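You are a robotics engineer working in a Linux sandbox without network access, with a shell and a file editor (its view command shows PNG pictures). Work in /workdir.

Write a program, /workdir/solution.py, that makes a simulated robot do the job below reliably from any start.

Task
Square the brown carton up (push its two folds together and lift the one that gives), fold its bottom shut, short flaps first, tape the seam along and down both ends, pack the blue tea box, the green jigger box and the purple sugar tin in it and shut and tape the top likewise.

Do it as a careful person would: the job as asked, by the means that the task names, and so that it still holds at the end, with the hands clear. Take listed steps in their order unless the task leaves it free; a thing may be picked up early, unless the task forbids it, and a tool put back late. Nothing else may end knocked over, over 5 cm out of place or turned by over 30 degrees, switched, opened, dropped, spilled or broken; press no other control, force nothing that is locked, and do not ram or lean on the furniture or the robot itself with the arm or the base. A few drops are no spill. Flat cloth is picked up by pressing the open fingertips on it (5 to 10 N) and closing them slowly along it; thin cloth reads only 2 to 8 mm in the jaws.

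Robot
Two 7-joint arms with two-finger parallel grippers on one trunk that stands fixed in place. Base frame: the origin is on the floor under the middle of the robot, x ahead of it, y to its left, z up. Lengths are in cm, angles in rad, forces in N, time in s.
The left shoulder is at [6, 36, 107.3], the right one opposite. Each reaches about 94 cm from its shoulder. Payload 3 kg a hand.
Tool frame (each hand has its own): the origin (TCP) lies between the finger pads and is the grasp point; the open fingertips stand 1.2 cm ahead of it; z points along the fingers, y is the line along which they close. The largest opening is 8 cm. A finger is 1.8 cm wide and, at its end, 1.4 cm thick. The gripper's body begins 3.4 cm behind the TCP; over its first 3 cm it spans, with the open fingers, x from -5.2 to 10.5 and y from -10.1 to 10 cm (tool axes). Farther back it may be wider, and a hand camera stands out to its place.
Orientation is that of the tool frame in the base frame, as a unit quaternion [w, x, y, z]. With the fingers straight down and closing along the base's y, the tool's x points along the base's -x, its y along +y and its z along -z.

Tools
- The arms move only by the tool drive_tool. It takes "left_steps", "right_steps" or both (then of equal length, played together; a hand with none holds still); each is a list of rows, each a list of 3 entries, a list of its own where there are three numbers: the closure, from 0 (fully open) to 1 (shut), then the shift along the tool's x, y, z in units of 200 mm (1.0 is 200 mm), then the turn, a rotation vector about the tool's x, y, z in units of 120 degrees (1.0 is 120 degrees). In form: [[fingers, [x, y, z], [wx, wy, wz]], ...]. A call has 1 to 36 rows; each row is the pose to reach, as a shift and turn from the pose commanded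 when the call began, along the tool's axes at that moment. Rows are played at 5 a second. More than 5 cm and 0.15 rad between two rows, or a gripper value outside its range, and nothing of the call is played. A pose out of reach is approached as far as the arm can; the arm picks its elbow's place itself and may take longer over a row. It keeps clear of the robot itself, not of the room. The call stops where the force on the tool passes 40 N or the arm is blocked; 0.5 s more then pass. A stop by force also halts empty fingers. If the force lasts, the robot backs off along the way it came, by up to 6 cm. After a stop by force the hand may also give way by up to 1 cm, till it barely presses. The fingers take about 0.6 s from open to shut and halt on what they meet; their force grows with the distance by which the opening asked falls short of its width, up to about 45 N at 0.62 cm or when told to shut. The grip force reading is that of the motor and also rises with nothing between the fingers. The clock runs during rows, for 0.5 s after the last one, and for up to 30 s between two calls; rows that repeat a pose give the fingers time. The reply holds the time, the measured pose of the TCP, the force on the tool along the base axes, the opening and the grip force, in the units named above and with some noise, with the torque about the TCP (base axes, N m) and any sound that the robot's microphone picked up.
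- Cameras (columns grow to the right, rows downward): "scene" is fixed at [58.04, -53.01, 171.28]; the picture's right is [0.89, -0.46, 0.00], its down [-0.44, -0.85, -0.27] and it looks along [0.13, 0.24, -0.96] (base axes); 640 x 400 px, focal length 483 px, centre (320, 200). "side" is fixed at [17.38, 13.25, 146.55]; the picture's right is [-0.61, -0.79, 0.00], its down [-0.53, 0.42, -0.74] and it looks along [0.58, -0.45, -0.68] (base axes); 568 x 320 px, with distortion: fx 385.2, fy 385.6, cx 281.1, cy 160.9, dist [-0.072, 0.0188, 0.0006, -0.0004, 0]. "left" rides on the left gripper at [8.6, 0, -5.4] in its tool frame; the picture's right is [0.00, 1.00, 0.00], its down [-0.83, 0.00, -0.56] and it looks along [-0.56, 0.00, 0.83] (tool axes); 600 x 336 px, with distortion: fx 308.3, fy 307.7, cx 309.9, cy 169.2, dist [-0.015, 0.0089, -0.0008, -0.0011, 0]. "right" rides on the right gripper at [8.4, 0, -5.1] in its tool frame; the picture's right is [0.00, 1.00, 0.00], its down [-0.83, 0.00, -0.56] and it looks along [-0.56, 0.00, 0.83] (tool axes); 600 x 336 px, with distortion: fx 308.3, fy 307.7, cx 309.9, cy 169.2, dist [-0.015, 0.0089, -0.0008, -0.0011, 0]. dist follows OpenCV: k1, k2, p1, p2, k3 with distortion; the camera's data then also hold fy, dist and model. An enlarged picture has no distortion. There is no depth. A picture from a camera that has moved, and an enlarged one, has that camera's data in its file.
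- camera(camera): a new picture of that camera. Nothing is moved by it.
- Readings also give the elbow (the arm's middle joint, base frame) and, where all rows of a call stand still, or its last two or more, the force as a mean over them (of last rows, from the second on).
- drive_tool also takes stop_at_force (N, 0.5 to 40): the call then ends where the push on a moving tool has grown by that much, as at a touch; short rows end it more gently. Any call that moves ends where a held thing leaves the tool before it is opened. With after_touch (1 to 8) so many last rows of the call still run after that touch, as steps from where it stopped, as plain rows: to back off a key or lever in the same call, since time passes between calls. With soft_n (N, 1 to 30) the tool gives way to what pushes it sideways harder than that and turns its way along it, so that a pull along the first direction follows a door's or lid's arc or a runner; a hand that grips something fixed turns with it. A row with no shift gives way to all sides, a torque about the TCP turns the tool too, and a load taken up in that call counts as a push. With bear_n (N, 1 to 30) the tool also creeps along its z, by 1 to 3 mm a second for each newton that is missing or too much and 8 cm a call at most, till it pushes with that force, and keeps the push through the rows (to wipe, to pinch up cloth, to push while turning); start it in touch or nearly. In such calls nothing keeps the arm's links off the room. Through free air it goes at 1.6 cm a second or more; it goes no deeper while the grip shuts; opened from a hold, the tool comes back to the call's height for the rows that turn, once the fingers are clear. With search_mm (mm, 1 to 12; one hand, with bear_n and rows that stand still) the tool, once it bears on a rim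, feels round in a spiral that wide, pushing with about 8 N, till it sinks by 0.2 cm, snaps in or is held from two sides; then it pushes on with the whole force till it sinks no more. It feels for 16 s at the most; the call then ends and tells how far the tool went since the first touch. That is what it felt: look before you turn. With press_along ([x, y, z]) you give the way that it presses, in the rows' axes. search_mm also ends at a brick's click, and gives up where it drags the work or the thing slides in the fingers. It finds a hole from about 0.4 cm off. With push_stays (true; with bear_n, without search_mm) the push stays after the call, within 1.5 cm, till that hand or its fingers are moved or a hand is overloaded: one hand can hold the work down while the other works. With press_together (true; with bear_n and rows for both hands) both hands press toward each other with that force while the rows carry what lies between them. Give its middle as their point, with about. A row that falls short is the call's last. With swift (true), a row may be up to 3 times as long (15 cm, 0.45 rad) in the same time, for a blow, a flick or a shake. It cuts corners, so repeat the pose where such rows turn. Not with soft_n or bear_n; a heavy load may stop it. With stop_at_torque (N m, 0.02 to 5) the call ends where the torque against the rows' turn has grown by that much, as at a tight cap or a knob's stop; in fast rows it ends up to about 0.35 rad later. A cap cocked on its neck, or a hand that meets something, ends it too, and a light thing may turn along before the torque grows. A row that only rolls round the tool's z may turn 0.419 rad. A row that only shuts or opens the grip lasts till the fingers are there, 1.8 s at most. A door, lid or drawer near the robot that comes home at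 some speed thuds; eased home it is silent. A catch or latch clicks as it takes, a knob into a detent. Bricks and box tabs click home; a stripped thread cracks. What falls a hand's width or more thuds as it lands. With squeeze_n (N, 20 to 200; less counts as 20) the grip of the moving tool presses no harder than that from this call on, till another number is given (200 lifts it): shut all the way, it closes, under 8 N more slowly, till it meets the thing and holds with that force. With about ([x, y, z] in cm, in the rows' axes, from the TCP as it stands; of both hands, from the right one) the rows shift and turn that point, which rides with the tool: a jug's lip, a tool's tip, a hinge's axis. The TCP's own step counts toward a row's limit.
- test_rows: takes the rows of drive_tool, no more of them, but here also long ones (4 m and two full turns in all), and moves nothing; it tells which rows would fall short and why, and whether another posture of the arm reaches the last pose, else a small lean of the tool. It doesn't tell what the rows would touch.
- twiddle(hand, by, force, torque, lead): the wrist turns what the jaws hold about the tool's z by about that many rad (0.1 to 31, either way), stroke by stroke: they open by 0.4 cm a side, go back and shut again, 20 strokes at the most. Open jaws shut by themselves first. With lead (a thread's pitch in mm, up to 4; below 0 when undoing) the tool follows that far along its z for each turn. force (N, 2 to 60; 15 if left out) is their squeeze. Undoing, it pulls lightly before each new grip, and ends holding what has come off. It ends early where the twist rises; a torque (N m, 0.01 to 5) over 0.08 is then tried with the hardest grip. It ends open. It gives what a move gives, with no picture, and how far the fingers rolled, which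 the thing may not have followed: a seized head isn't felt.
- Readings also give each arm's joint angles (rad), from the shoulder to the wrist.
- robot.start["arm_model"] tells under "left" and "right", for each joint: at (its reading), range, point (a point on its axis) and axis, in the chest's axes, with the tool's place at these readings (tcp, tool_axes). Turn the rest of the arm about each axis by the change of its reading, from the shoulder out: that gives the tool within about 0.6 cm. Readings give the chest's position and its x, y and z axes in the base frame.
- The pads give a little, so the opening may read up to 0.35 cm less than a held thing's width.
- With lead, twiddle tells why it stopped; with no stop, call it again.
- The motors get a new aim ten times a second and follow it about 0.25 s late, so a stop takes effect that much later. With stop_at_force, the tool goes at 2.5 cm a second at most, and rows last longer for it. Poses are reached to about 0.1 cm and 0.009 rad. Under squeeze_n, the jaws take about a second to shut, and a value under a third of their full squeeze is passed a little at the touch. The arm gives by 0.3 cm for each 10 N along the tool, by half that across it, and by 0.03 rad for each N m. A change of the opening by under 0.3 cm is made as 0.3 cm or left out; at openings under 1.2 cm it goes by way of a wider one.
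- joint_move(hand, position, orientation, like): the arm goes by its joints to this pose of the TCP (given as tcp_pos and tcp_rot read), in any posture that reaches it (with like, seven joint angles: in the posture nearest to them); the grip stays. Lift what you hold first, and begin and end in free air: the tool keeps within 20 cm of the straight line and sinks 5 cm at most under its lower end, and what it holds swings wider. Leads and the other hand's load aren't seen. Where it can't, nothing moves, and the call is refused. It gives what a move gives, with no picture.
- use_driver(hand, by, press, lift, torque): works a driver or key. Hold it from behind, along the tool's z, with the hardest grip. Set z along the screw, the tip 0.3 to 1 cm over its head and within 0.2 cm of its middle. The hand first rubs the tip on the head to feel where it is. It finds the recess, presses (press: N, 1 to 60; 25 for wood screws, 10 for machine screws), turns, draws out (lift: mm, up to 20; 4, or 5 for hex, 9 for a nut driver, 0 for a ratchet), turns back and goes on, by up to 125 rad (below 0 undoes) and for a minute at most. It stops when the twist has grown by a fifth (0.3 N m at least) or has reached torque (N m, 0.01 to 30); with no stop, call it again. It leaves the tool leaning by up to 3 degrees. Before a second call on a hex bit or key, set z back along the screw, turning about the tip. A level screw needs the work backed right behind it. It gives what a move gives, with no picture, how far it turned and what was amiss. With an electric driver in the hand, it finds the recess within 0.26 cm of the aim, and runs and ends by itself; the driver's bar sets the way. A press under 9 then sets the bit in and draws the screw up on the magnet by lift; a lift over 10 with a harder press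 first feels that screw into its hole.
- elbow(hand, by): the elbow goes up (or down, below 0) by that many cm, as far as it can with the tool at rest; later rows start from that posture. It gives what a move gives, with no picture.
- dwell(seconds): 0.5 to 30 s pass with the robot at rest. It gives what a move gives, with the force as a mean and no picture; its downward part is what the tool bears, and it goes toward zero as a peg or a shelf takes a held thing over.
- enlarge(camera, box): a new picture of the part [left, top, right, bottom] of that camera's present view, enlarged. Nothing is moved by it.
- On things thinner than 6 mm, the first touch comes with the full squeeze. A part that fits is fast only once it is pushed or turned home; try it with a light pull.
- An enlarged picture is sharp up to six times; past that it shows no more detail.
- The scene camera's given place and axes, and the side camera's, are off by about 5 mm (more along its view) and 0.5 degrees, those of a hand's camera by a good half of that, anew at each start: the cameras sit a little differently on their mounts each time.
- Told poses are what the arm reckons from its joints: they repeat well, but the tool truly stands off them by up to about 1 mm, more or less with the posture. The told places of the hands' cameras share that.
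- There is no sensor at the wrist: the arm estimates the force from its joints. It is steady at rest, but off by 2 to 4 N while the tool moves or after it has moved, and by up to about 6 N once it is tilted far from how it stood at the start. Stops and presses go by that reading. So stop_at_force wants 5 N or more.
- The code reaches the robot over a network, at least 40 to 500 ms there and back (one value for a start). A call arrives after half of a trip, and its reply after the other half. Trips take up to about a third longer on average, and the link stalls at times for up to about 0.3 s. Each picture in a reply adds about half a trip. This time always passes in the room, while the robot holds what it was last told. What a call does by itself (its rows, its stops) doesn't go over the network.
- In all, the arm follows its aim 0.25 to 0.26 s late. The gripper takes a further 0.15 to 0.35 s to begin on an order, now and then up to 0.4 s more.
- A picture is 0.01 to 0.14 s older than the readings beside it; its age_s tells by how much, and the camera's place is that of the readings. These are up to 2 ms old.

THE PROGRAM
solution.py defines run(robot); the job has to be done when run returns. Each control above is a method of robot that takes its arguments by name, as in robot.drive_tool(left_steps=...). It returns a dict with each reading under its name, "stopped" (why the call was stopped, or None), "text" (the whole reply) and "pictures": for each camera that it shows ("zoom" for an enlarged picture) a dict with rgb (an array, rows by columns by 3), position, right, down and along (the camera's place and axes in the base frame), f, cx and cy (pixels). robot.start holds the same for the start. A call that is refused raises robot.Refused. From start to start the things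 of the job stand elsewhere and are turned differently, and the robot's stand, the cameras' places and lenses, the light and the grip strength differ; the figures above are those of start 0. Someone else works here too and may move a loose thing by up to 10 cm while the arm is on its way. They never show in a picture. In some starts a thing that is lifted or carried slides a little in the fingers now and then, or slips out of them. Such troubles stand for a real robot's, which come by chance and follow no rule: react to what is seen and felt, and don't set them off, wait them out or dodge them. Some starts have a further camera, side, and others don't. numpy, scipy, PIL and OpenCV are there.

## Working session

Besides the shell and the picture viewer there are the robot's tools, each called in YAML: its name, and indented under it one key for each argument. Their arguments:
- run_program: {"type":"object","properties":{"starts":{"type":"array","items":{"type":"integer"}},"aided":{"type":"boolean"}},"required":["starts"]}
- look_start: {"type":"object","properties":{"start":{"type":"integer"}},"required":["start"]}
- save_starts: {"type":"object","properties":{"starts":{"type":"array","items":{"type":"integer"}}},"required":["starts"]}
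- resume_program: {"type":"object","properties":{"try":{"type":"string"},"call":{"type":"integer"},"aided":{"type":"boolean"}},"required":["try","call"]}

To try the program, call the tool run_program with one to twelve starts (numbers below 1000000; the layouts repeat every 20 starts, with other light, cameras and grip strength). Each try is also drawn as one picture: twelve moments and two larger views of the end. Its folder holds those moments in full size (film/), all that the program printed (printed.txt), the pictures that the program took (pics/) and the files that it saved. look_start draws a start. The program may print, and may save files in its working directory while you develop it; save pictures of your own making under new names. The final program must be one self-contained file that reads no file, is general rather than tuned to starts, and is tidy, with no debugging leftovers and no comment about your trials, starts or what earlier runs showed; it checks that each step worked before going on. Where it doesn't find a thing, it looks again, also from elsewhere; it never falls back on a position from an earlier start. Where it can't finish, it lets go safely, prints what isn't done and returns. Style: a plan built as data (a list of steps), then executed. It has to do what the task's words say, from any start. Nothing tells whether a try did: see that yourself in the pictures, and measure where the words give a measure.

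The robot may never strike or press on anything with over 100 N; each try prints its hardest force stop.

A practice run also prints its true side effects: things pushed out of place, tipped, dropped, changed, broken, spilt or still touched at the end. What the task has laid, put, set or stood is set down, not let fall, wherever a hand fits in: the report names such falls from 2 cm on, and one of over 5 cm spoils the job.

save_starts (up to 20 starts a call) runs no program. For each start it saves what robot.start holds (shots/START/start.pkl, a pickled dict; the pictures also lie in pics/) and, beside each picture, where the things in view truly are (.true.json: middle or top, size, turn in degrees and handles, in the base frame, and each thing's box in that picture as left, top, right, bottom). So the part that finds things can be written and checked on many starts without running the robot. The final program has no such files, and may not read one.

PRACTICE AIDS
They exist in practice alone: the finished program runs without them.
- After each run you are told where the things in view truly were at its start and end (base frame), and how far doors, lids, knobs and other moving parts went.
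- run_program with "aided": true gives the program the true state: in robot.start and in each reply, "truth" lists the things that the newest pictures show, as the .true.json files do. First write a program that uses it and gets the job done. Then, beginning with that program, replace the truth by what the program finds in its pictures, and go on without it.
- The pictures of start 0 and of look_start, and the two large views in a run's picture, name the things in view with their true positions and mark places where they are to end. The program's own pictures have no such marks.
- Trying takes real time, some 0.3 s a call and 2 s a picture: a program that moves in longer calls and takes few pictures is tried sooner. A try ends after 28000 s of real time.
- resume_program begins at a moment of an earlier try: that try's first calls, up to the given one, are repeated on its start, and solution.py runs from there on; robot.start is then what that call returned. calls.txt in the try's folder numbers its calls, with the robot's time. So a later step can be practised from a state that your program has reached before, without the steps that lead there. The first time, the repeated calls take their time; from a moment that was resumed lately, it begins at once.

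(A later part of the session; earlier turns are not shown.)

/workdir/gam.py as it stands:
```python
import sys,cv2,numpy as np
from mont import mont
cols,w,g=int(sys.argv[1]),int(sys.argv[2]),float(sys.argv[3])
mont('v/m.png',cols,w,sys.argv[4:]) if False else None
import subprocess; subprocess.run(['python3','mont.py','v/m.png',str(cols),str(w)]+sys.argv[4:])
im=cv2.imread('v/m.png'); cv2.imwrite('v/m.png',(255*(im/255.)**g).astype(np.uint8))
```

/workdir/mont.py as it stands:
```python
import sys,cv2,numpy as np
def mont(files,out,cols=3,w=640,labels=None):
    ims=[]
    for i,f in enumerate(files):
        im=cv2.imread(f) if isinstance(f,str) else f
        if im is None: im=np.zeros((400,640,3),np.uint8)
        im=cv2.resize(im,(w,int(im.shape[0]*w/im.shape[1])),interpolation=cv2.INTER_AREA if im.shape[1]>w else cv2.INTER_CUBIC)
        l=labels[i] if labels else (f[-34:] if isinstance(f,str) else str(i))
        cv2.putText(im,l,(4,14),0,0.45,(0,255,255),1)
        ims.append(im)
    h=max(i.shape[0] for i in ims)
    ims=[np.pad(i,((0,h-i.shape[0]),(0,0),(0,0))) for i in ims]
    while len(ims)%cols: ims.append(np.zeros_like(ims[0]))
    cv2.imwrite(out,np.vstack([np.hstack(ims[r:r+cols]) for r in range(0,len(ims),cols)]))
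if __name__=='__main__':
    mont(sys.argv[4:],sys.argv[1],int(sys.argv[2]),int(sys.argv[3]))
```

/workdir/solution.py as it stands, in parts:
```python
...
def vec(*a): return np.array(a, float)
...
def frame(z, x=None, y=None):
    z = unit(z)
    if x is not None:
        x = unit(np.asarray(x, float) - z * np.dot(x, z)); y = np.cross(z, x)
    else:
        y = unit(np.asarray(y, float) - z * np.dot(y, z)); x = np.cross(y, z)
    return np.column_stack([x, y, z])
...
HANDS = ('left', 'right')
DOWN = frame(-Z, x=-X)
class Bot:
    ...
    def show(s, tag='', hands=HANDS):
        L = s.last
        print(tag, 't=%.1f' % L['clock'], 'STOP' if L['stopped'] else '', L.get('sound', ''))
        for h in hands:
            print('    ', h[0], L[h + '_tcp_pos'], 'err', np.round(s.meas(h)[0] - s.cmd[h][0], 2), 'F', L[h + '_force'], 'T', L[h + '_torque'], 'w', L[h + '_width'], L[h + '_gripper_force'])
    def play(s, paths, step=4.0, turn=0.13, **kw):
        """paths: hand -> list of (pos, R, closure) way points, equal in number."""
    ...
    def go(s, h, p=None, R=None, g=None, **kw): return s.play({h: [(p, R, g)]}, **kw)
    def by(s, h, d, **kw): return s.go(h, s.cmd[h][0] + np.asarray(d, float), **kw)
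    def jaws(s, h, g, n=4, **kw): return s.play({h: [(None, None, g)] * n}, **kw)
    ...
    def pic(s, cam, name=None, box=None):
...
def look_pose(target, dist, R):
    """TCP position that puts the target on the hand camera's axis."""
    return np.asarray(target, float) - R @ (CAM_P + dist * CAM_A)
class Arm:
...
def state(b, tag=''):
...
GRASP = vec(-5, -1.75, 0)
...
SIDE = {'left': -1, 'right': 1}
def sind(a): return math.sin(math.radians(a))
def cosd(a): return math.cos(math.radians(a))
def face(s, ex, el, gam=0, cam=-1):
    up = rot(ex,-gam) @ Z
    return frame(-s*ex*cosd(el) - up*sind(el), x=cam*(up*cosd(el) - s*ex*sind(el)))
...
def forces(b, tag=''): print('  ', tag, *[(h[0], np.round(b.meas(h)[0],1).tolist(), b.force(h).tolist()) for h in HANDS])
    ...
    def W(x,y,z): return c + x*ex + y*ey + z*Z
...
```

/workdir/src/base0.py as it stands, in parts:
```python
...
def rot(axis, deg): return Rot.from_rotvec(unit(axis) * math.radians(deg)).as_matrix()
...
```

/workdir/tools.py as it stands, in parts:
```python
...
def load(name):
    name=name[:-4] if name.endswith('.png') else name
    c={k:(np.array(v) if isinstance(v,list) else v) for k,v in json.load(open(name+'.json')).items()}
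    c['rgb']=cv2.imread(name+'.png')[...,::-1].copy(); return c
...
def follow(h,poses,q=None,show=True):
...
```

resume_program:
  try: "042_start7"
  call: 220
  aided: true

```text
start 7: the program crashed; ended at 461 s after 26 calls; force stops 0; side effects: kit tape gun is still touched; picture: runs/044_start7/film.png
truly, at the start (base frame, cm): brown carton middle [65.2, -26.4, 74.2], turned -83.0 degrees; blue tea box middle [75.6, -5.8, 76.1], turned 95.0 degrees; brown carton inside top [60.8, -27.0, 80.8], turned -83.0 degrees; green jigger box middle [76.8, 15.2, 76.1], turned 19.0 degrees; purple sugar tin middle [66.3, 5.7, 76.0], turned 93.0 degrees; brown carton left bottom flap middle [56.9, -24.5, 74.8], turned to 0.0 degrees (shut 90.0, open 0.0); brown carton front bottom flap middle [56.9, -27.5, 74.2], turned to 0.0 degrees (shut 90.0, open 0.0); brown carton back bottom flap middle [58.6, -40.4, 75.0], turned to 0.0 degrees (shut 90.0, open 0.0); brown carton left wall middle [64.8, -23.4, 74.8], turned to 2.0 degrees (shut 90.0, open 0.0); brown carton right bottom flap middle [59.4, -43.3, 74.4], turned to -0.0 degrees (shut 90.0, open 0.0); brown carton back wall middle [66.9, -39.3, 75.0], turned to 178.0 degrees (shut 90.0, open 0.0); brown carton right wall middle [67.3, -42.3, 74.4], turned to 2.0 degrees (shut 90.0, open 0.0); brown carton left top flap middle [72.8, -22.4, 74.8], turned to 0.0 degrees (shut 90.0, open 0.0); brown carton front top flap middle [73.5, -25.3, 74.2], turned to 0.0 degrees (shut 90.0, open 0.0); brown carton back top flap middle [75.2, -38.2, 75.0], turned to 0.0 degrees (shut 90.0, open 0.0)
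truly, at the end (base frame, cm): brown carton middle [64.0, -31.1, 85.6], turned -19.0 degrees; blue tea box middle [75.6, -5.8, 76.1], turned 95.0 degrees; brown carton inside top [66.1, -24.7, 90.1], turned -19.0 degrees; green jigger box middle [76.8, 15.2, 76.1], turned 19.0 degrees; purple sugar tin middle [66.3, 5.7, 76.0], turned 93.0 degrees; teal tape gun middle [63.5, -42.5, 108.8], turned 169.0 degrees; brown carton front bottom flap middle [65.1, -27.9, 90.7], turned to 90.3 degrees (shut 90.0, open 0.0); brown carton back wall middle [68.5, -18.5, 85.6], turned to 91.0 degrees (shut 90.0, open 0.0); brown carton back bottom flap middle [67.4, -21.6, 90.7], turned to 90.3 degrees (shut 90.0, open 0.0); brown carton right bottom flap middle [72.3, -26.8, 90.3], turned to 90.0 degrees (shut 90.0, open 0.0); brown carton left bottom flap middle [60.2, -22.8, 90.3], turned to 90.0 degrees (shut 90.0, open 0.0); brown carton right wall middle [75.4, -27.9, 85.6], turned to 89.0 degrees (shut 90.0, open 0.0); brown carton left wall middle [57.1, -21.6, 85.6], turned to 89.0 degrees (shut 90.0, open 0.0); brown carton front top flap middle [64.0, -31.0, 77.3], turned to 1.2 degrees (shut 90.0, open 0.0); brown carton left top flap middle [57.1, -21.6, 77.7], turned to 0.0 degrees (shut 90.0, open 0.0); brown carton right top flap middle [75.4, -27.9, 77.7], turned to -0.0 degrees (shut 90.0, open 0.0)
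truly, parts that move: brown carton left bottom flap turns from 90 (shut) to 0 (open) degrees: 0 at the start, 0 to 90 on the way, 90 at the end; brown carton front bottom flap turns from 90 (shut) to 0 (open) degrees: 0 at the start, 0 to 90.3 on the way, 90.3 at the end; brown carton back bottom flap turns from 90 (shut) to 0 (open) degrees: 0 at the start, 0 to 90.3 on the way, 90.3 at the end; brown carton left wall turns from 90 (shut) to 0 (open) degrees: 2 at the start, 2 to 89 on the way, 89 at the end; brown carton right bottom flap turns from 90 (shut) to 0 (open) degrees: -0 at the start, -0 to 90 on the way, 90 at the end; brown carton back wall turns from 90 (shut) to 0 (open) degrees: 178 at the start, 91 to 178 on the way, 91 at the end; brown carton right wall turns from 90 (shut) to 0 (open) degrees: 2 at the start, 2 to 89 on the way, 89 at the end; brown carton left top flap turns from 90 (shut) to 0 (open) degrees: 0 at the start, 0 to 0 on the way, 0 at the end
held roller -11.15 16.17 Fr 1.3 -10.4 T 0.41 Fl -4.9 14.5 w 2.2 None [63.9, -31.2, 85.6] -19.0 90
press roller -10.76 15.38 Fr -5.5 -6.9 T 1.10 Fl 1.8 13.1 w 2.2 rip [64.1, -31.2, 85.6] -19.0 90
down roller -10.71 10.68 Fr -3.8 -7.3 T 0.92 Fl 1.5 13.4 w 2.22 rip [64.1, -31.2, 85.6] -19.0 90
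away roller -12.60 11.15 Fr 3.2 -10.8 T 0.27 Fl 1.3 13.4 w 2.22 None [64.1, -31.2, 85.6] -19.0 90
away roller -14.60 11.11 Fr 3.0 -8.0 T 0.14 Fl 0.7 14.0 w 2.22 None [64.1, -31.2, 85.6] -19.0 90
away roller -16.63 11.20 Fr 1.0 -9.2 T 0.25 Fl 0.2 14.4 w 2.22 None [64.1, -31.2, 85.6] -19.0 90
away roller -17.68 11.14 Fr 0.7 -8.4 T 0.24 Fl 0.4 13.7 w 2.22 None [64.1, -31.1, 85.6] -19.0 90
away roller -18.64 11.20 Fr 2.8 -9.0 T 0.28 Fl -1.0 14.3 w 2.22 None [64.1, -31.1, 85.6] -19.0 90
away roller -19.75 11.22 Fr 2.5 -8.1 T 0.16 Fl 1.3 13.2 w 2.22 snap [64.1, -31.1, 85.6] -19.0 90
 t=460.9  
     r [62.01, -41.89, 114.24] err [0.01 0.11 0.24] F [1.6, -1.6, -7.6] T [0.3, -0.06, 0.14] w 2.2 41.8
Traceback (most recent call last):
  File "solution.py", line 258, in run
    b.play({'right': [g(-14,14,40), g(-13,22,20), (vec(62,-42,114), g(0,0,0)[1])]}); b.show(hands=['right']); b.jmove('right', vec(60,-55,106), R, [-.2,.1,0,2.1,0,1,-.3]); b.play({'right': [(vec(68,-66,90),), (p+Z*2,)]})
                                                                                                              ~~~~~~~^^^^^^^^^^^^^^^^^^^^^^^^^^^^^^^^^^^^^^^^^^^^^^^^^^^^^
  File "solution.py", line 78, in jmove
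    s.last = s.r.joint_move(hand=h, position=[float(a) for a in p], orientation=matq(R), **kw)
             ~~~~~~~~~~~~~~^^^^^^^^^^^^^^^^^^^^^^^^^^^^^^^^^^^^^^^^^^^^^^^^^^^^^^^^^^^^^^^^^^^
Refused: it found no way there; nothing moved
```

```bash
cd /workdir; python3 gam.py 2 750 .7 runs/044_start7/z{0,14}.png runs/044_start7/r{0,1}.png
```

```text
[ WARN:0@0.017] global loadsave.cpp:275 findDecoder imread_('runs/044_start7/r0.png'): can't open/read file: check file path/integrity
[ WARN:0@0.018] global loadsave.cpp:275 findDecoder imread_('runs/044_start7/r1.png'): can't open/read file: check file path/integrity
```

View /workdir/v/m.png

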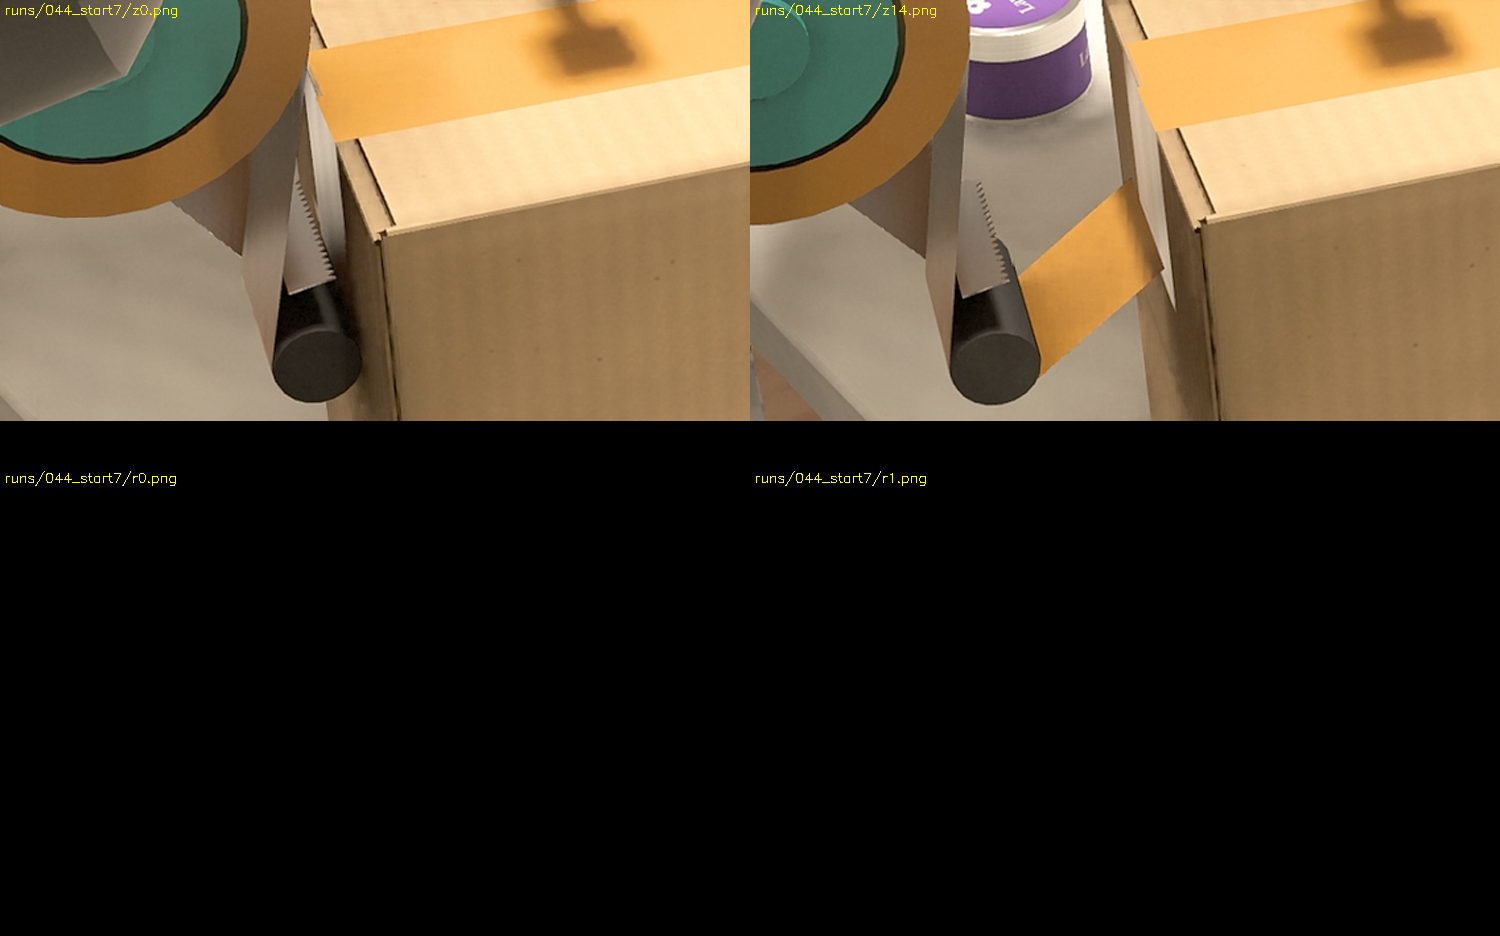

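```bash
cd /workdir
cat > lay.py <<'E'
from tools import *
def truth(k):
    T={}
    for f in sorted(glob.glob('/workdir/shots/%d/pics/*.true.json'%k)):
        j=json.load(open(f)); j=j if isinstance(j,list) else j.get('things',j)
        for t in j: T[t['name']]=t
    return T
if __name__=='__main__':
    S=6; tiles=[]
    for k in range(20):
        T=truth(k); im=np.full((110*S//2,70*S//2*1+60,3),255,np.uint8)
        P=lambda p:(int((p[0]-40)*3),int((35-p[1])*3))
        def rect(c,yaw,xr,yr,col):
            R=rot(Z,yaw)[:2,:2]; cv2.polylines(im,[np.array([P(np.array(c[:2])+R@np.array(q)) for q in ((xr[0],yr[0]),(xr[1],yr[0]),(xr[1],yr[1]),(xr[0],yr[1]))])],True,col,1)
        c=T['brown carton']; rect(c['centre'],c['yaw'],(-9.5,22.5),(-11.6,11.6),(0,80,160)); rect(c['centre'],c['yaw'],(20,22.5),(-11.6,-9),(0,0,255))
        s='%2d carton %s %4d'%(k,c['centre'][:2],c['yaw'])
        for n,col,sz in (('blue tea box',(255,0,0),(4.75,2.5)),('green jigger box',(0,160,0),(4.5,2.2)),('purple sugar tin',(160,0,160),(2.8,2.8)),('teal tape gun',(160,160,0),(15,6)),('leaflet',(0,0,0),None)):
            t=[v for m,v in T.items() if n in m]
            if not t: continue
            t=t[0]
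            if sz is None: sz=np.array(t['size'][:2])/2
            rect(t['centre'],t['yaw'],(-sz[0],sz[0]),(-sz[1],sz[1]),col); s+=' | %s %s %d'%(n[0],t['centre'][:2],t['yaw'])
        for h,y in (('l',36),('r',-36)): cv2.circle(im,P((6,y)),78*3,(200,200,200))
        cv2.putText(im,str(k),(3,14),0,.5,0); im[:,-1]=0; im[-1]=0; tiles.append(im); print(s)
    cv2.imwrite('v/m.png',np.vstack([np.hstack(tiles[i:i+7]+[tiles[0]*0]*(7-len(tiles[i:i+7]))) for i in range(0,20,7)]))
E
python3 lay.py; python3 -c "
from lay import *
T=truth(7)
for n in T: print({k:v for k,v in T[n].items() if k!='box'})" | cut -c1-260 | grep -v flap
```

```text
 0 carton [75.2, -37.3] -153 | b [61.9, -17.6] 49 | g [68.7, 5.0] -145 | p [86.6, -13.1] 132
 1 carton [72.6, -27.7]  -95 | b [85.3, 4.4] 180 | g [80.6, -7.7] 87 | p [57.9, -9.8] 96
{'name': 'brown carton', 'centre': [65.2, -26.4, 74.2], 'size': [19.0, 10.1, 0.4], 'yaw': -83.0, 'tilt': 0, 'foot_top_z': [74.0, 74.3]}
{'name': 'blue tea box', 'centre': [75.6, -5.8, 76.1], 'size': [9.5, 5.0, 4.2], 'yaw': 95.0, 'tilt': 0, 'foot_top_z': [74.0, 78.2]}
{'name': 'brown carton inside', 'top': [60.8, -27.0, 80.8], 'size': [17.8, 11.8], 'yaw': -83.0}
{'name': 'green jigger box', 'centre': [76.8, 15.2, 76.1], 'size': [9.0, 4.4, 4.2], 'yaw': 19.0, 'tilt': 0, 'foot_top_z': [74.0, 78.2]}
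{'name': 'purple sugar tin', 'centre': [66.3, 5.7, 76.0], 'size': [5.6, 5.6, 4.0], 'yaw': 93.0, 'tilt': 0, 'foot_top_z': [74.0, 78.0]}
{'name': 'brown carton left wall', 'centre': [64.8, -23.4, 74.8], 'moves': 'turns', 'axis': [-0.99, -0.13, 0.0], 'pivot': [65.7, -29.9, 74.8], 'now': 2.0, 'shut_open': [90.0, 0.0]}
{'name': 'brown carton back wall', 'centre': [66.9, -39.3, 75.0], 'moves': 'turns', 'axis': [-0.99, -0.13, 0.0], 'pivot': [68.1, -48.7, 74.8], 'now': 178.0, 'shut_open': [90.0, 0.0]}
{'name': 'brown carton right wall', 'centre': [67.3, -42.3, 74.4], 'moves': 'turns', 'axis': [-0.99, -0.13, 0.0], 'pivot': [66.5, -35.9, 74.3], 'now': 2.0, 'shut_open': [90.0, 0.0]}Traceback (most recent call last):
  File "/workdir/lay.py", line 15, in <module>
    c=T['brown carton']; rect(c['centre'],c['yaw'],(-9.5,22.5),(-11.6,11.6),(0,80,160)); rect(c['centre'],c['yaw'],(20,22.5),(-11.6,-9),(0,0,255))
      ~^^^^^^^^^^^^^^^^
KeyError: 'brown carton'
```

View /workdir/v/m.png

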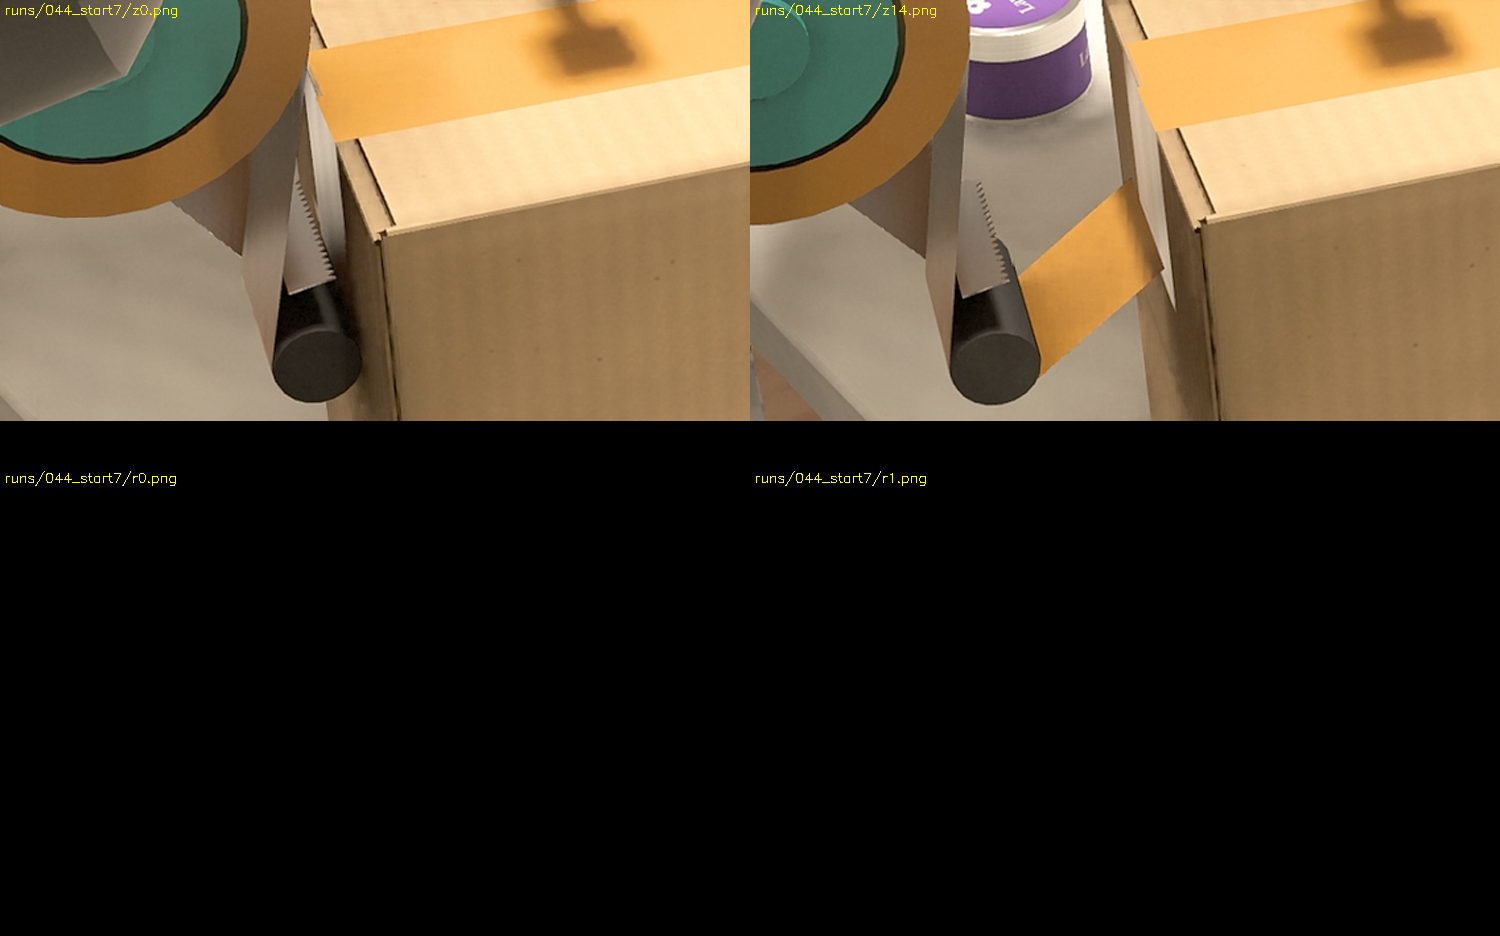

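```bash
cd /workdir; python3 - <<'E'
s=open('lay.py').read()
s=s.replace("    return T\n","""    if 'brown carton' not in T:
        for n,xo in (('brown carton back wall',13),('brown carton left wall',-3),('brown carton right wall',16)):
            if n in T:
                a=np.array(T[n]['axis']); ex=np.array([-a[1],a[0],0]); ex=ex*np.sign(ex@(np.array(T[n]['pivot'])-T[n]['centre']))*(-1 if 'right' in n else 1)
                T['brown carton']={'centre':np.round(np.array(T[n]['centre'])-xo*ex,1).tolist(),'yaw':math.degrees(math.atan2(ex[1],ex[0]))}; break
    return T
""",1).replace("c=T['brown carton'];","c=T.get('brown carton',{'centre':[0,0],'yaw':0});")
open('lay.py','w').write(s)
E
python3 lay.py
```

```text
 0 carton [75.2, -37.3] -153 | b [61.9, -17.6] 49 | g [68.7, 5.0] -145 | p [86.6, -13.1] 132
 1 carton [72.6, -27.7]  -95 | b [85.3, 4.4] 180 | g [80.6, -7.7] 87 | p [57.9, -9.8] 96
 2 carton [67.5, -24.5]  -83 | b [86.3, 6.5] -134 | g [74.1, 1.0] -15 | p [88.2, -6.2] -175
 3 carton [78.3, -17.6] -119 | b [59.2, -7.5] -88 | g [66.6, 7.4] 47 | p [77.0, 0.7] -156
 4 carton [78.0, -22.6] -117 | b [64.0, 3.1] -93 | g [76.9, 7.6] -71 | p [87.8, 2.7] -83 | t [75.0, -60.1] 10
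 5 carton [72.1, -28.5] -100 | b [65.9, -5.7] 112 | g [86.4, -13.1] -57 | p [80.1, -0.3] 7
 6 carton [75.1, -32.2] -116 | b [81.9, 7.1] -48 | g [68.1, 13.1] 0 | p [78.8, -9.4] -179
 7 carton [65.2, -26.4]  -83 | b [75.6, -5.8] 95 | g [76.8, 15.2] 19 | p [66.3, 5.7] 93
 8 carton [76.7, -31.5] -109 | b [60.1, 6.9] 59 | g [87.5, 4.1] -60 | p [73.9, -13.9] 5 | t [75.0, -65.1] 10
 9 carton [70.1, -34.7]  -49 | b [68.4, -9.8] -13 | g [67.5, -0.2] -151 | p [82.3, -6.5] -106
10 carton [75.7, -28.8] -120 | b [60.3, -14.8] -72 | g [61.2, 5.9] 152 | p [71.8, 0.6] -59
11 carton [68.4, -25.7]   47 | b [66.3, -1.5] 49 | g [72.6, 16.7] -67 | p [83.6, 6.4] -66 | t [75.0, -60.1] 10
12 carton [69.0, -30.0]  -67 | b [68.3, 6.9] -61 | g [66.3, -5.2] 23 | p [79.6, -5.4] -138
13 carton [68.8, -19.4]  -73 | b [85.7, -0.5] 37 | g [73.2, 10.2] -4 | p [87.5, 18.5] -33
14 carton [71.0, -32.0] -111 | b [80.7, -2.6] 165 | g [66.5, -1.2] 180 | p [68.0, -11.1] -33
15 carton [73.8, -23.4]  -97 | b [77.0, -6.0] -69 | g [88.0, -5.9] 106 | p [81.1, 13.5] -109
16 carton [73.8, -15.9]  -82 | b [63.9, 11.6] 11 | g [75.2, 1.6] -7 | p [74.8, 11.9] -37
17 carton [76.9, -24.0]  -84 | b [70.4, 6.1] -34 | g [67.0, -6.3] -176 | p [81.1, 4.3] -90 | t [75.0, -65.1] 10
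18 carton [67.6, -22.3]  -81 | b [57.2, 2.2] -108 | g [71.3, -1.7] 124 | p [90.4, 8.1] 51
19 carton [74.8, -17.2] -140 | b [64.1, 7.8] 117 | g [76.0, 5.7] 40 | p [89.5, 7.0] -50
```

View /workdir/v/m.png

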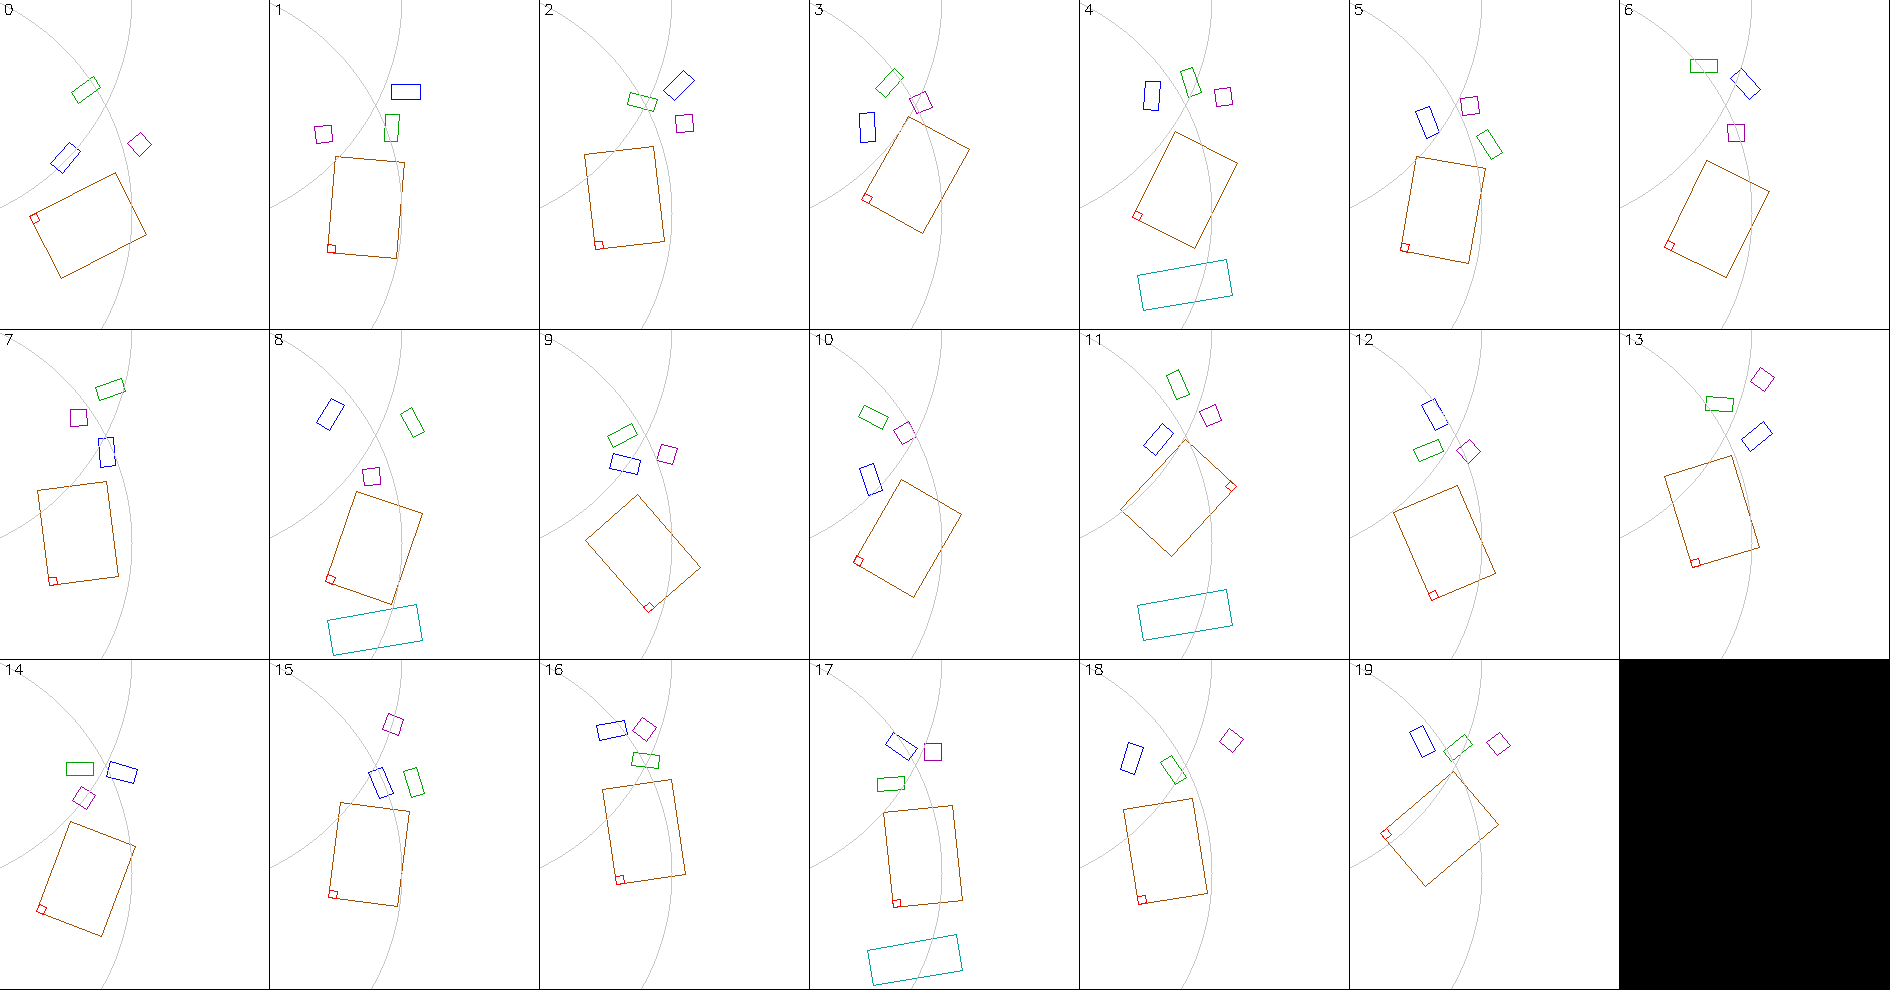

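```bash
cd /workdir
cat > src/e27.py <<'E'
C0 = vec(66.2,-24.75,74); YAW = -19
def roll_pose(s, c, yaw, gap, gam, h, el=12):
    ex = rot(Z,yaw) @ X; a = -np.cross(Z,ex)
    t = el*cosd(gam)
    R = face(s, a, t, gam, 1)
    return c + Z*h + s*a*(6.85+gap+1.24*cosd(t)+.9*abs(sind(t))) + rot(a,-gam)@Z*1.24*sind(t), R
C1 = vec(66,-16,74)
def paths(s):
    P = lambda *a, **k: roll_pose(s, *a, **k)
    a = -np.cross(Z, rot(Z,YAW)@X)
    pre = [(C0+s*a*17+Z*32, face(s,a,60,0,1)), P(C0,YAW,8,0,24,30), P(C0,YAW,8,-90,22), P(C0,YAW,8,-180,20), P(C0,YAW,4,-180,11), P(C0,YAW,1,-180,11)]
    turn = [P(C0,YAW,-.45,-180,15.5)] + [P(C0+(C1-C0)*k, YAW+4*k, -.45, -180+180*k, 15.5) for k in np.linspace(0,1,25)] + [P(C1,YAW+4,-.45,0,6.5)]
    return pre, [P(C0,YAW,-.45,-180,11)], turn, [P(C1,YAW+4,-.45,0,5.85)], [P(C1,YAW+4,1,0,5.9), P(C1,YAW+4,5,0,8), P(C1,YAW+4,6,0,24,40)]
def run(robot):
    b = Bot(robot); b.grip = {'left': .35, 'right': 1}
    u = rot(Z,10) @ X; v = np.cross(Z,u); p = vec(75,-65.1,76.9) + GRASP[0]*u + GRASP[1]*v; R = frame(-Z, x=-u)
    b.play({'right': [(vec(60,-52,104), R), (vec(68,-66,90),), (p+Z*2,)]})
    b.go('right', p+Z*.1, step=.3); b.show(hands=['right']); b.jaws('right', .3); b.by('right', Z*25)
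    c = C0; ex = rot(Z,YAW) @ X; ey = np.cross(Z,ex); W = lambda x,y,z: c + x*ex + y*ey + z*Z
    R1 = rot(ey,-15) @ frame(-Z, x=-ex); R2 = frame(-Z, x=rot(Z,-50) @ ex)
    for k, (tgt, R) in enumerate([(look_pose(W(-9.85,0,13), 24, R1), R1), (look_pose(W(9.85,0,13), 26, R2), R2)]):
        b.go('right', tgt*vec(1,1,0)+Z*108, R); b.go('right', tgt); b.pic('right', 'r%d' % k); b.go('right', tgt*vec(1,1,0)+Z*108)
    b.go('right', vec(62,-45,108), DOWN, .35)
    Rb = rot(Z,95-180) @ DOWN; Rb = frame(rot(Y,-8)@-Z, x=rot(Z,95)@X)
    b.play({'left': [(vec(70,0,100), DOWN, 0), (vec(75.6,-5.2,88), Rb), (vec(75.6,-5.2,76.8),)]}); b.jaws('left', 1, 6, squeeze_n=20); b.show(hands=['left'])
    b.play({'left': [(vec(74,-5,88),), (vec(60,22,88),), (vec(60,22,77.5),)]}); b.by('left', -Z*.6, step=.2); b.show(hands=['left']); b.jaws('left', .1); b.by('left', Z*25); b.go('left', vec(62,0,108), DOWN, .35)
    L, Rr = paths(-1), paths(1)
    for i, st in enumerate((4,.25,2,.2,2)):
        b.play({'left': L[i], 'right': Rr[i]}, step=st); forces(b, str(i))
    state(b, 'a')
E
./mk e27; python3 -c "
from tools import *
exec(open('solution.py').read())
q=np.array([1.4,-0.74,-1.66,2.12,0.97,1.12,1.06])
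u = rot(Z,10) @ X; R = frame(-Z, x=-u)
follow('right',[(vec(60,-52,104), R),(vec(68,-66,90),R)],q)
Rb = frame(rot(Y,-8)@-Z, x=rot(Z,95)@X)
follow('left',[(vec(75.6,-5.2,88), Rb), (vec(75.6,-5.2,76.8),Rb),(vec(60,22,77),Rb)])
for h in HANDS:
    P=sum(paths(SIDE[h]),[]); P=P[:8]+P[8:-5:4]+P[-5:]; follow(h,P); print()
"; grep -n "^2[34]" runs/044_start7/calls.txt | tail -3
```

```text
[ 60. -52. 104.] err 0.00 margin 0.89 [ 1.5  -0.72 -1.57  2.01 -0.77  1.25  0.06] wrist [ 51. -54. 125.]
[ 68. -66.  90.] err 0.00 margin 0.65 [ 1.84 -1.08 -1.96  1.56 -1.04  1.23 -0.1 ] wrist [ 59. -67. 111.]
[75.6 -5.2 88. ] err 0.00 margin 0.68 [ 0.43  1.05  0.22  0.96 -0.31  1.04 -0.81] wrist [ 66.   0. 108.]
[75.6 -5.2 76.8] err 0.00 margin 0.46 [ 0.45  1.27  0.19  0.85 -0.31  0.92 -0.81] wrist [66.  0. 96.]
[60. 22. 77.] err 0.00 margin 0.64 [ 0.08  0.57  0.13  2.23 -0.42  0.23 -0.89] wrist [50. 27. 96.]
[ 71.7  -8.7 106. ] err 0.00 margin 0.46 [ 0.49  0.87 -0.02  0.85  0.55  1.37  1.62] wrist [ 67.   4. 124.]
[71.5 -9.3 98.6] err 0.00 margin 0.53 [0.34 0.93 0.12 1.08 1.02 1.26 1.25] wrist [ 69.   9. 111.]
[71.4 -9.5 96. ] err 0.00 margin 0.56 [ 0.14  1.16  0.4   1.    1.24  1.4  -0.53] wrist [ 71.  13. 100.]
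[71.5 -9.4 94.3] err 0.00 margin 0.54 [ 0.17  1.11  0.36  1.03  1.11  1.3  -2.05] wrist [ 70.  12. 103.]
[ 70.2 -13.2  85.3] err 0.00 margin 0.40 [ 0.27  1.32  0.34  0.85  1.12  1.26 -2.09] wrist [69.  8. 94.]
[ 69.2 -16.   85.3] err 0.00 margin 0.38 [ 0.32  1.35  0.34  0.81  1.13  1.23 -2.07] wrist [68.  5. 94.]
[ 68.7 -17.4  85.3] err 0.00 margin 0.36 [ 0.34  1.36  0.34  0.78  1.14  1.22 -2.06] wrist [68.  3. 94.]
[ 68.7 -17.4  89.8] err 0.00 margin 0.43 [ 0.33  1.24  0.34  0.89  1.16  1.21 -2.05] wrist [68.  4. 98.]
[ 68.7 -17.4  89.8] err 0.00 margin 0.49 [ 0.33  1.24  0.33  0.89  1.16  1.21 -2.05] wrist [68.  4. 98.]
[ 68.7 -15.9  89.7] err 0.00 margin 0.40 [ 0.33  1.32  0.29  0.75  1.18  1.37 -1.5 ] wrist [69.  5. 97.]
[ 68.6 -14.5  89.6] err 0.00 margin 0.40 [ 0.3   1.31  0.29  0.83  1.27  1.42 -1.05] wrist [70.  7. 95.]
[ 68.3 -13.1  89.5] err 0.00 margin 0.44 [ 0.25  1.19  0.3   1.08  1.39  1.34 -0.67] wrist [68.  9. 95.]
[ 68.1 -11.5  89.6] err 0.00 margin 0.57 [ 0.22  1.06  0.3   1.28  1.46  1.23 -0.23] wrist [66. 10. 97.]
[68.  -9.9 89.7] err 0.00 margin 0.69 [0.22 0.98 0.27 1.36 1.42 1.17 0.31] wrist [65. 10. 99.]
[68.  -8.5 89.8] err 0.00 margin 0.75 [0.23 0.98 0.23 1.32 1.33 1.24 0.89] wrist [66. 12. 99.]
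[68.  -8.5 80.8] err 0.00 margin 0.54 [0.25 1.18 0.21 1.18 1.32 1.24 0.83] wrist [67. 12. 91.]
[68.  -8.5 80.1] err 0.00 margin 0.53 [0.25 1.2  0.21 1.17 1.32 1.24 0.83] wrist [67. 12. 90.]
[68.4 -7.1 80.2] err 0.00 margin 0.54 [0.24 1.19 0.2  1.18 1.32 1.26 0.82] wrist [67. 13. 90.]
[69.4 -3.2 82.3] err 0.00 margin 0.57 [0.18 1.13 0.18 1.24 1.3  1.31 0.82] wrist [68. 17. 92.]
[69.7 -2.1 98.8] err 0.00 margin 0.72 [ 0.38  0.68 -0.02  1.42  0.99  1.18  1.2 ] wrist [ 65.  13. 115.]

[ 60.7 -40.8 106. ] err 0.00 margin 0.74 [-0.1  -0.   -0.13  2.15  0.62  1.03  1.34] wrist [ 50. -46. 125.]
[ 60.9 -40.2  98.6] err 0.00 margin 0.85 [-0.19  0.21 -0.17  2.18  1.2   1.24  0.81] wrist [ 50. -52. 114.]
[ 61. -40.  96.] err 0.00 margin 0.81 [-0.39  0.47 -0.09  2.11  1.48  1.67 -1.02] wrist [ 50. -58. 103.]
[ 60.9 -40.1  94.3] err 0.00 margin 0.90 [-0.39  0.41 -0.05  2.13  1.38  1.47 -2.55] wrist [ 50. -56. 106.]
[ 62.2 -36.3  85.3] err 0.00 margin 0.92 [-0.36  0.62  0.01  2.07  1.46  1.38 -2.68] wrist [ 52. -53.  97.]
[ 63.2 -33.5  85.3] err 0.00 margin 0.97 [-0.33  0.62  0.05  2.06  1.5   1.34 -2.68] wrist [ 53. -50.  97.]
[ 63.7 -32.1  85.3] err 0.00 margin 0.97 [-0.32  0.63  0.07  2.06  1.52  1.32 -2.67] wrist [ 54. -48.  97.]
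[ 63.7 -32.1  89.8] err 0.00 margin 0.93 [-0.33  0.52  0.08  2.11  1.51  1.32 -2.61] wrist [ 53. -48. 101.]
[ 63.7 -32.1  89.8] err 0.00 margin 0.93 [-0.33  0.52  0.08  2.11  1.51  1.32 -2.61] wrist [ 53. -48. 101.]
[ 63.8 -30.7  89.7] err 0.00 margin 0.94 [-0.34  0.58  0.1   2.04  1.44  1.4  -2.07] wrist [ 55. -48. 100.]
[ 63.9 -29.2  89.6] err 0.00 margin 1.01 [-0.37  0.63  0.14  2.02  1.47  1.47 -1.59] wrist [ 55. -48.  98.]
[ 63.9 -27.7  89.5] err 0.00 margin 0.97 [-0.39  0.63  0.19  2.07  1.58  1.44 -1.12] wrist [ 54. -46.  97.]
[ 63.8 -26.3  89.6] err 0.00 margin 0.90 [-0.39  0.57  0.24  2.14  1.67  1.33 -0.63] wrist [ 53. -44.  99.]
[ 63.8 -24.9  89.7] err 0.00 margin 0.88 [-0.38  0.52  0.28  2.16  1.64  1.2  -0.06] wrist [ 53. -41. 101.]
[ 64.  -23.5  89.8] err 0.00 margin 0.89 [-0.37  0.54  0.3   2.1   1.52  1.18  0.53] wrist [ 55. -40. 101.]
[ 64.  -23.5  80.8] err 0.00 margin 0.96 [-0.36  0.77  0.29  2.    1.51  1.15  0.41] wrist [ 56. -41.  93.]
[ 64.  -23.5  80.1] err 0.00 margin 0.94 [-0.36  0.78  0.29  1.99  1.51  1.15  0.4 ] wrist [ 56. -41.  92.]
[ 63.6 -24.9  80.2] err 0.00 margin 0.95 [-0.38  0.78  0.28  2.    1.49  1.16  0.4 ] wrist [ 55. -42.  92.]
[ 62.6 -28.8  82.3] err 0.00 margin 0.98 [-0.44  0.71  0.26  2.04  1.43  1.22  0.43] wrist [ 54. -46.  94.]
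[ 62.3 -29.9  98.8] err 0.00 margin 0.84 [-0.3   0.16  0.22  2.2   1.09  0.97  0.99] wrist [ 52. -40. 116.]

243:243 455.1 s drive_tool
244:244 457.2 s drive_tool
245:245 460.9 s drive_tool
```

resume_program:
  try: "044_start7"
  call: 245
  aided: true

```text
start 7: the program ran to its end; ended at 554 s after 29 calls; force stops 1, the hardest at 66 N; side effects: none; picture: runs/045_start7/film.png
truly, at the start (base frame, cm): brown carton middle [65.2, -26.4, 74.2], turned -83.0 degrees; blue tea box middle [75.6, -5.8, 76.1], turned 95.0 degrees; brown carton inside top [60.8, -27.0, 80.8], turned -83.0 degrees; green jigger box middle [76.8, 15.2, 76.1], turned 19.0 degrees; purple sugar tin middle [66.3, 5.7, 76.0], turned 93.0 degrees; brown carton left bottom flap middle [56.9, -24.5, 74.8], turned to 0.0 degrees (shut 90.0, open 0.0); brown carton front bottom flap middle [56.9, -27.5, 74.2], turned to 0.0 degrees (shut 90.0, open 0.0); brown carton back bottom flap middle [58.6, -40.4, 75.0], turned to 0.0 degrees (shut 90.0, open 0.0); brown carton left wall middle [64.8, -23.4, 74.8], turned to 2.0 degrees (shut 90.0, open 0.0); brown carton right bottom flap middle [59.4, -43.3, 74.4], turned to -0.0 degrees (shut 90.0, open 0.0); brown carton back wall middle [66.9, -39.3, 75.0], turned to 178.0 degrees (shut 90.0, open 0.0); brown carton right wall middle [67.3, -42.3, 74.4], turned to 2.0 degrees (shut 90.0, open 0.0); brown carton left top flap middle [72.8, -22.4, 74.8], turned to 0.0 degrees (shut 90.0, open 0.0); brown carton front top flap middle [73.5, -25.3, 74.2], turned to 0.0 degrees (shut 90.0, open 0.0); brown carton back top flap middle [75.2, -38.2, 75.0], turned to 0.0 degrees (shut 90.0, open 0.0)
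truly, at the end (base frame, cm): brown carton middle [64.0, -22.8, 81.2], turned 164.0 degrees; blue tea box middle [75.9, -10.7, 76.1], turned 91.0 degrees; brown carton inside top [66.8, -16.4, 77.3], turned 164.0 degrees; green jigger box middle [76.8, 15.2, 76.1], turned 19.0 degrees; purple sugar tin middle [66.3, 5.7, 76.0], turned 93.0 degrees; brown carton front top flap middle [62.0, -22.9, 89.3], turned to 1.2 degrees (shut 90.0, open 0.0); brown carton back top flap middle [65.3, -10.0, 90.2], turned to 0.5 degrees (shut 90.0, open 0.0); brown carton left top flap middle [72.8, -19.1, 91.6], turned to 0.0 degrees (shut 90.0, open 0.0); brown carton back wall middle [67.3, -9.9, 82.1], turned to 91.0 degrees (shut 90.0, open 0.0); brown carton right top flap middle [54.7, -13.9, 87.2], turned to 1.3 degrees (shut 90.0, open 0.0); brown carton left wall middle [74.7, -19.0, 83.8], turned to 89.0 degrees (shut 90.0, open 0.0); brown carton back bottom flap middle [67.6, -13.1, 77.0], turned to 90.3 degrees (shut 90.0, open 0.0); brown carton front bottom flap middle [66.0, -19.6, 76.5], turned to 90.2 degrees (shut 90.0, open 0.0); brown carton left bottom flap middle [72.7, -18.1, 78.5], turned to 89.9 degrees (shut 90.0, open 0.0); brown carton right wall middle [56.6, -13.7, 79.4], turned to 89.0 degrees (shut 90.0, open 0.0); brown carton right bottom flap middle [60.8, -14.6, 75.6], turned to 89.9 degrees (shut 90.0, open 0.0)
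truly, parts that move: brown carton left bottom flap turns from 90 (shut) to 0 (open) degrees: 0 at the start, 0 to 90 on the way, 89.9 at the end; brown carton front bottom flap turns from 90 (shut) to 0 (open) degrees: 0 at the start, 0 to 90.3 on the way, 90.2 at the end; brown carton back bottom flap turns from 90 (shut) to 0 (open) degrees: 0 at the start, 0 to 90.3 on the way, 90.3 at the end; brown carton left wall turns from 90 (shut) to 0 (open) degrees: 2 at the start, 2 to 89 on the way, 89 at the end; brown carton right bottom flap turns from 90 (shut) to 0 (open) degrees: -0 at the start, -0 to 90 on the way, 89.9 at the end; brown carton back wall turns from 90 (shut) to 0 (open) degrees: 178 at the start, 91 to 178 on the way, 91 at the end; brown carton right wall turns from 90 (shut) to 0 (open) degrees: 2 at the start, 2 to 89 on the way, 89 at the end; brown carton left top flap turns from 90 (shut) to 0 (open) degrees: 0 at the start, 0 to 0 on the way, 0 at the end
 t=469.4  
     r [70.15, -67.65, 77.0] err [-0.23  0.04  0.  ] F [1.0, 1.9, -2.2] T [-0.33, -0.27, -0.09] w 2.2 42.0
  OFF left [ 0.74 -0.21  2.1 ] [ 0.04  0.01 -0.  ] [0.328, 1.279, 0.45, 0.853, -0.628, 0.958, -0.71]
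 t=504.2  
     l [76.34, -5.41, 78.9] err [0. 0. 0.] F [3.2, 2.1, 29.1] T [0.37, -0.7, -0.2] w 3.74 20.3
 t=509.1  
     l [59.04, 22.08, 75.54] err [-0.96  0.08 -1.36] F [-0.6, 0.7, -0.8] T [0.01, 0.11, -0.04] w 0.0 32.3
  stopped: stopped in row 15 (left hand): the force on the tool passed its limit at 66 N (the readings are from after the
   0 ('l', [71.1, -12.0, 87.0], [-1.0, 2.3, 1.4]) ('r', [62.0, -36.5, 86.8], [1.3, 0.1, -4.9])
   1 ('l', [69.2, -17.2, 86.6], [-4.8, 8.3, 28.4]) ('r', [63.4, -32.6, 85.4], [-0.8, -2.7, -2.4])
   2 ('l', [67.9, -8.5, 80.8], [-0.6, 6.2, 3.9]) ('r', [63.8, -24.3, 80.9], [-2.9, -7.1, 0.9])
   3 ('l', [68.0, -8.5, 80.3], [-0.5, 6.0, 4.8]) ('r', [63.8, -24.3, 80.2], [0.8, -7.1, -0.1])
   4 ('l', [69.6, -2.0, 98.6], [-0.9, -0.4, -0.6]) ('r', [62.1, -30.3, 98.8], [1.3, -1.8, -2.5])
== a t=553 bb=90 fb=90 lb=90 rb=90 bt=0 ft=1 lt=0 rt=1 bw=91 lw=89 rw=89 | carton [64.0, -22.8, 81.2] 164.0 86
```

```bash
cd /workdir; python3 gam.py 2 750 .8 runs/045_start7/r{0,1}.png runs/045_start7/a_{scene,side}.png
```

```text
(no output)
```

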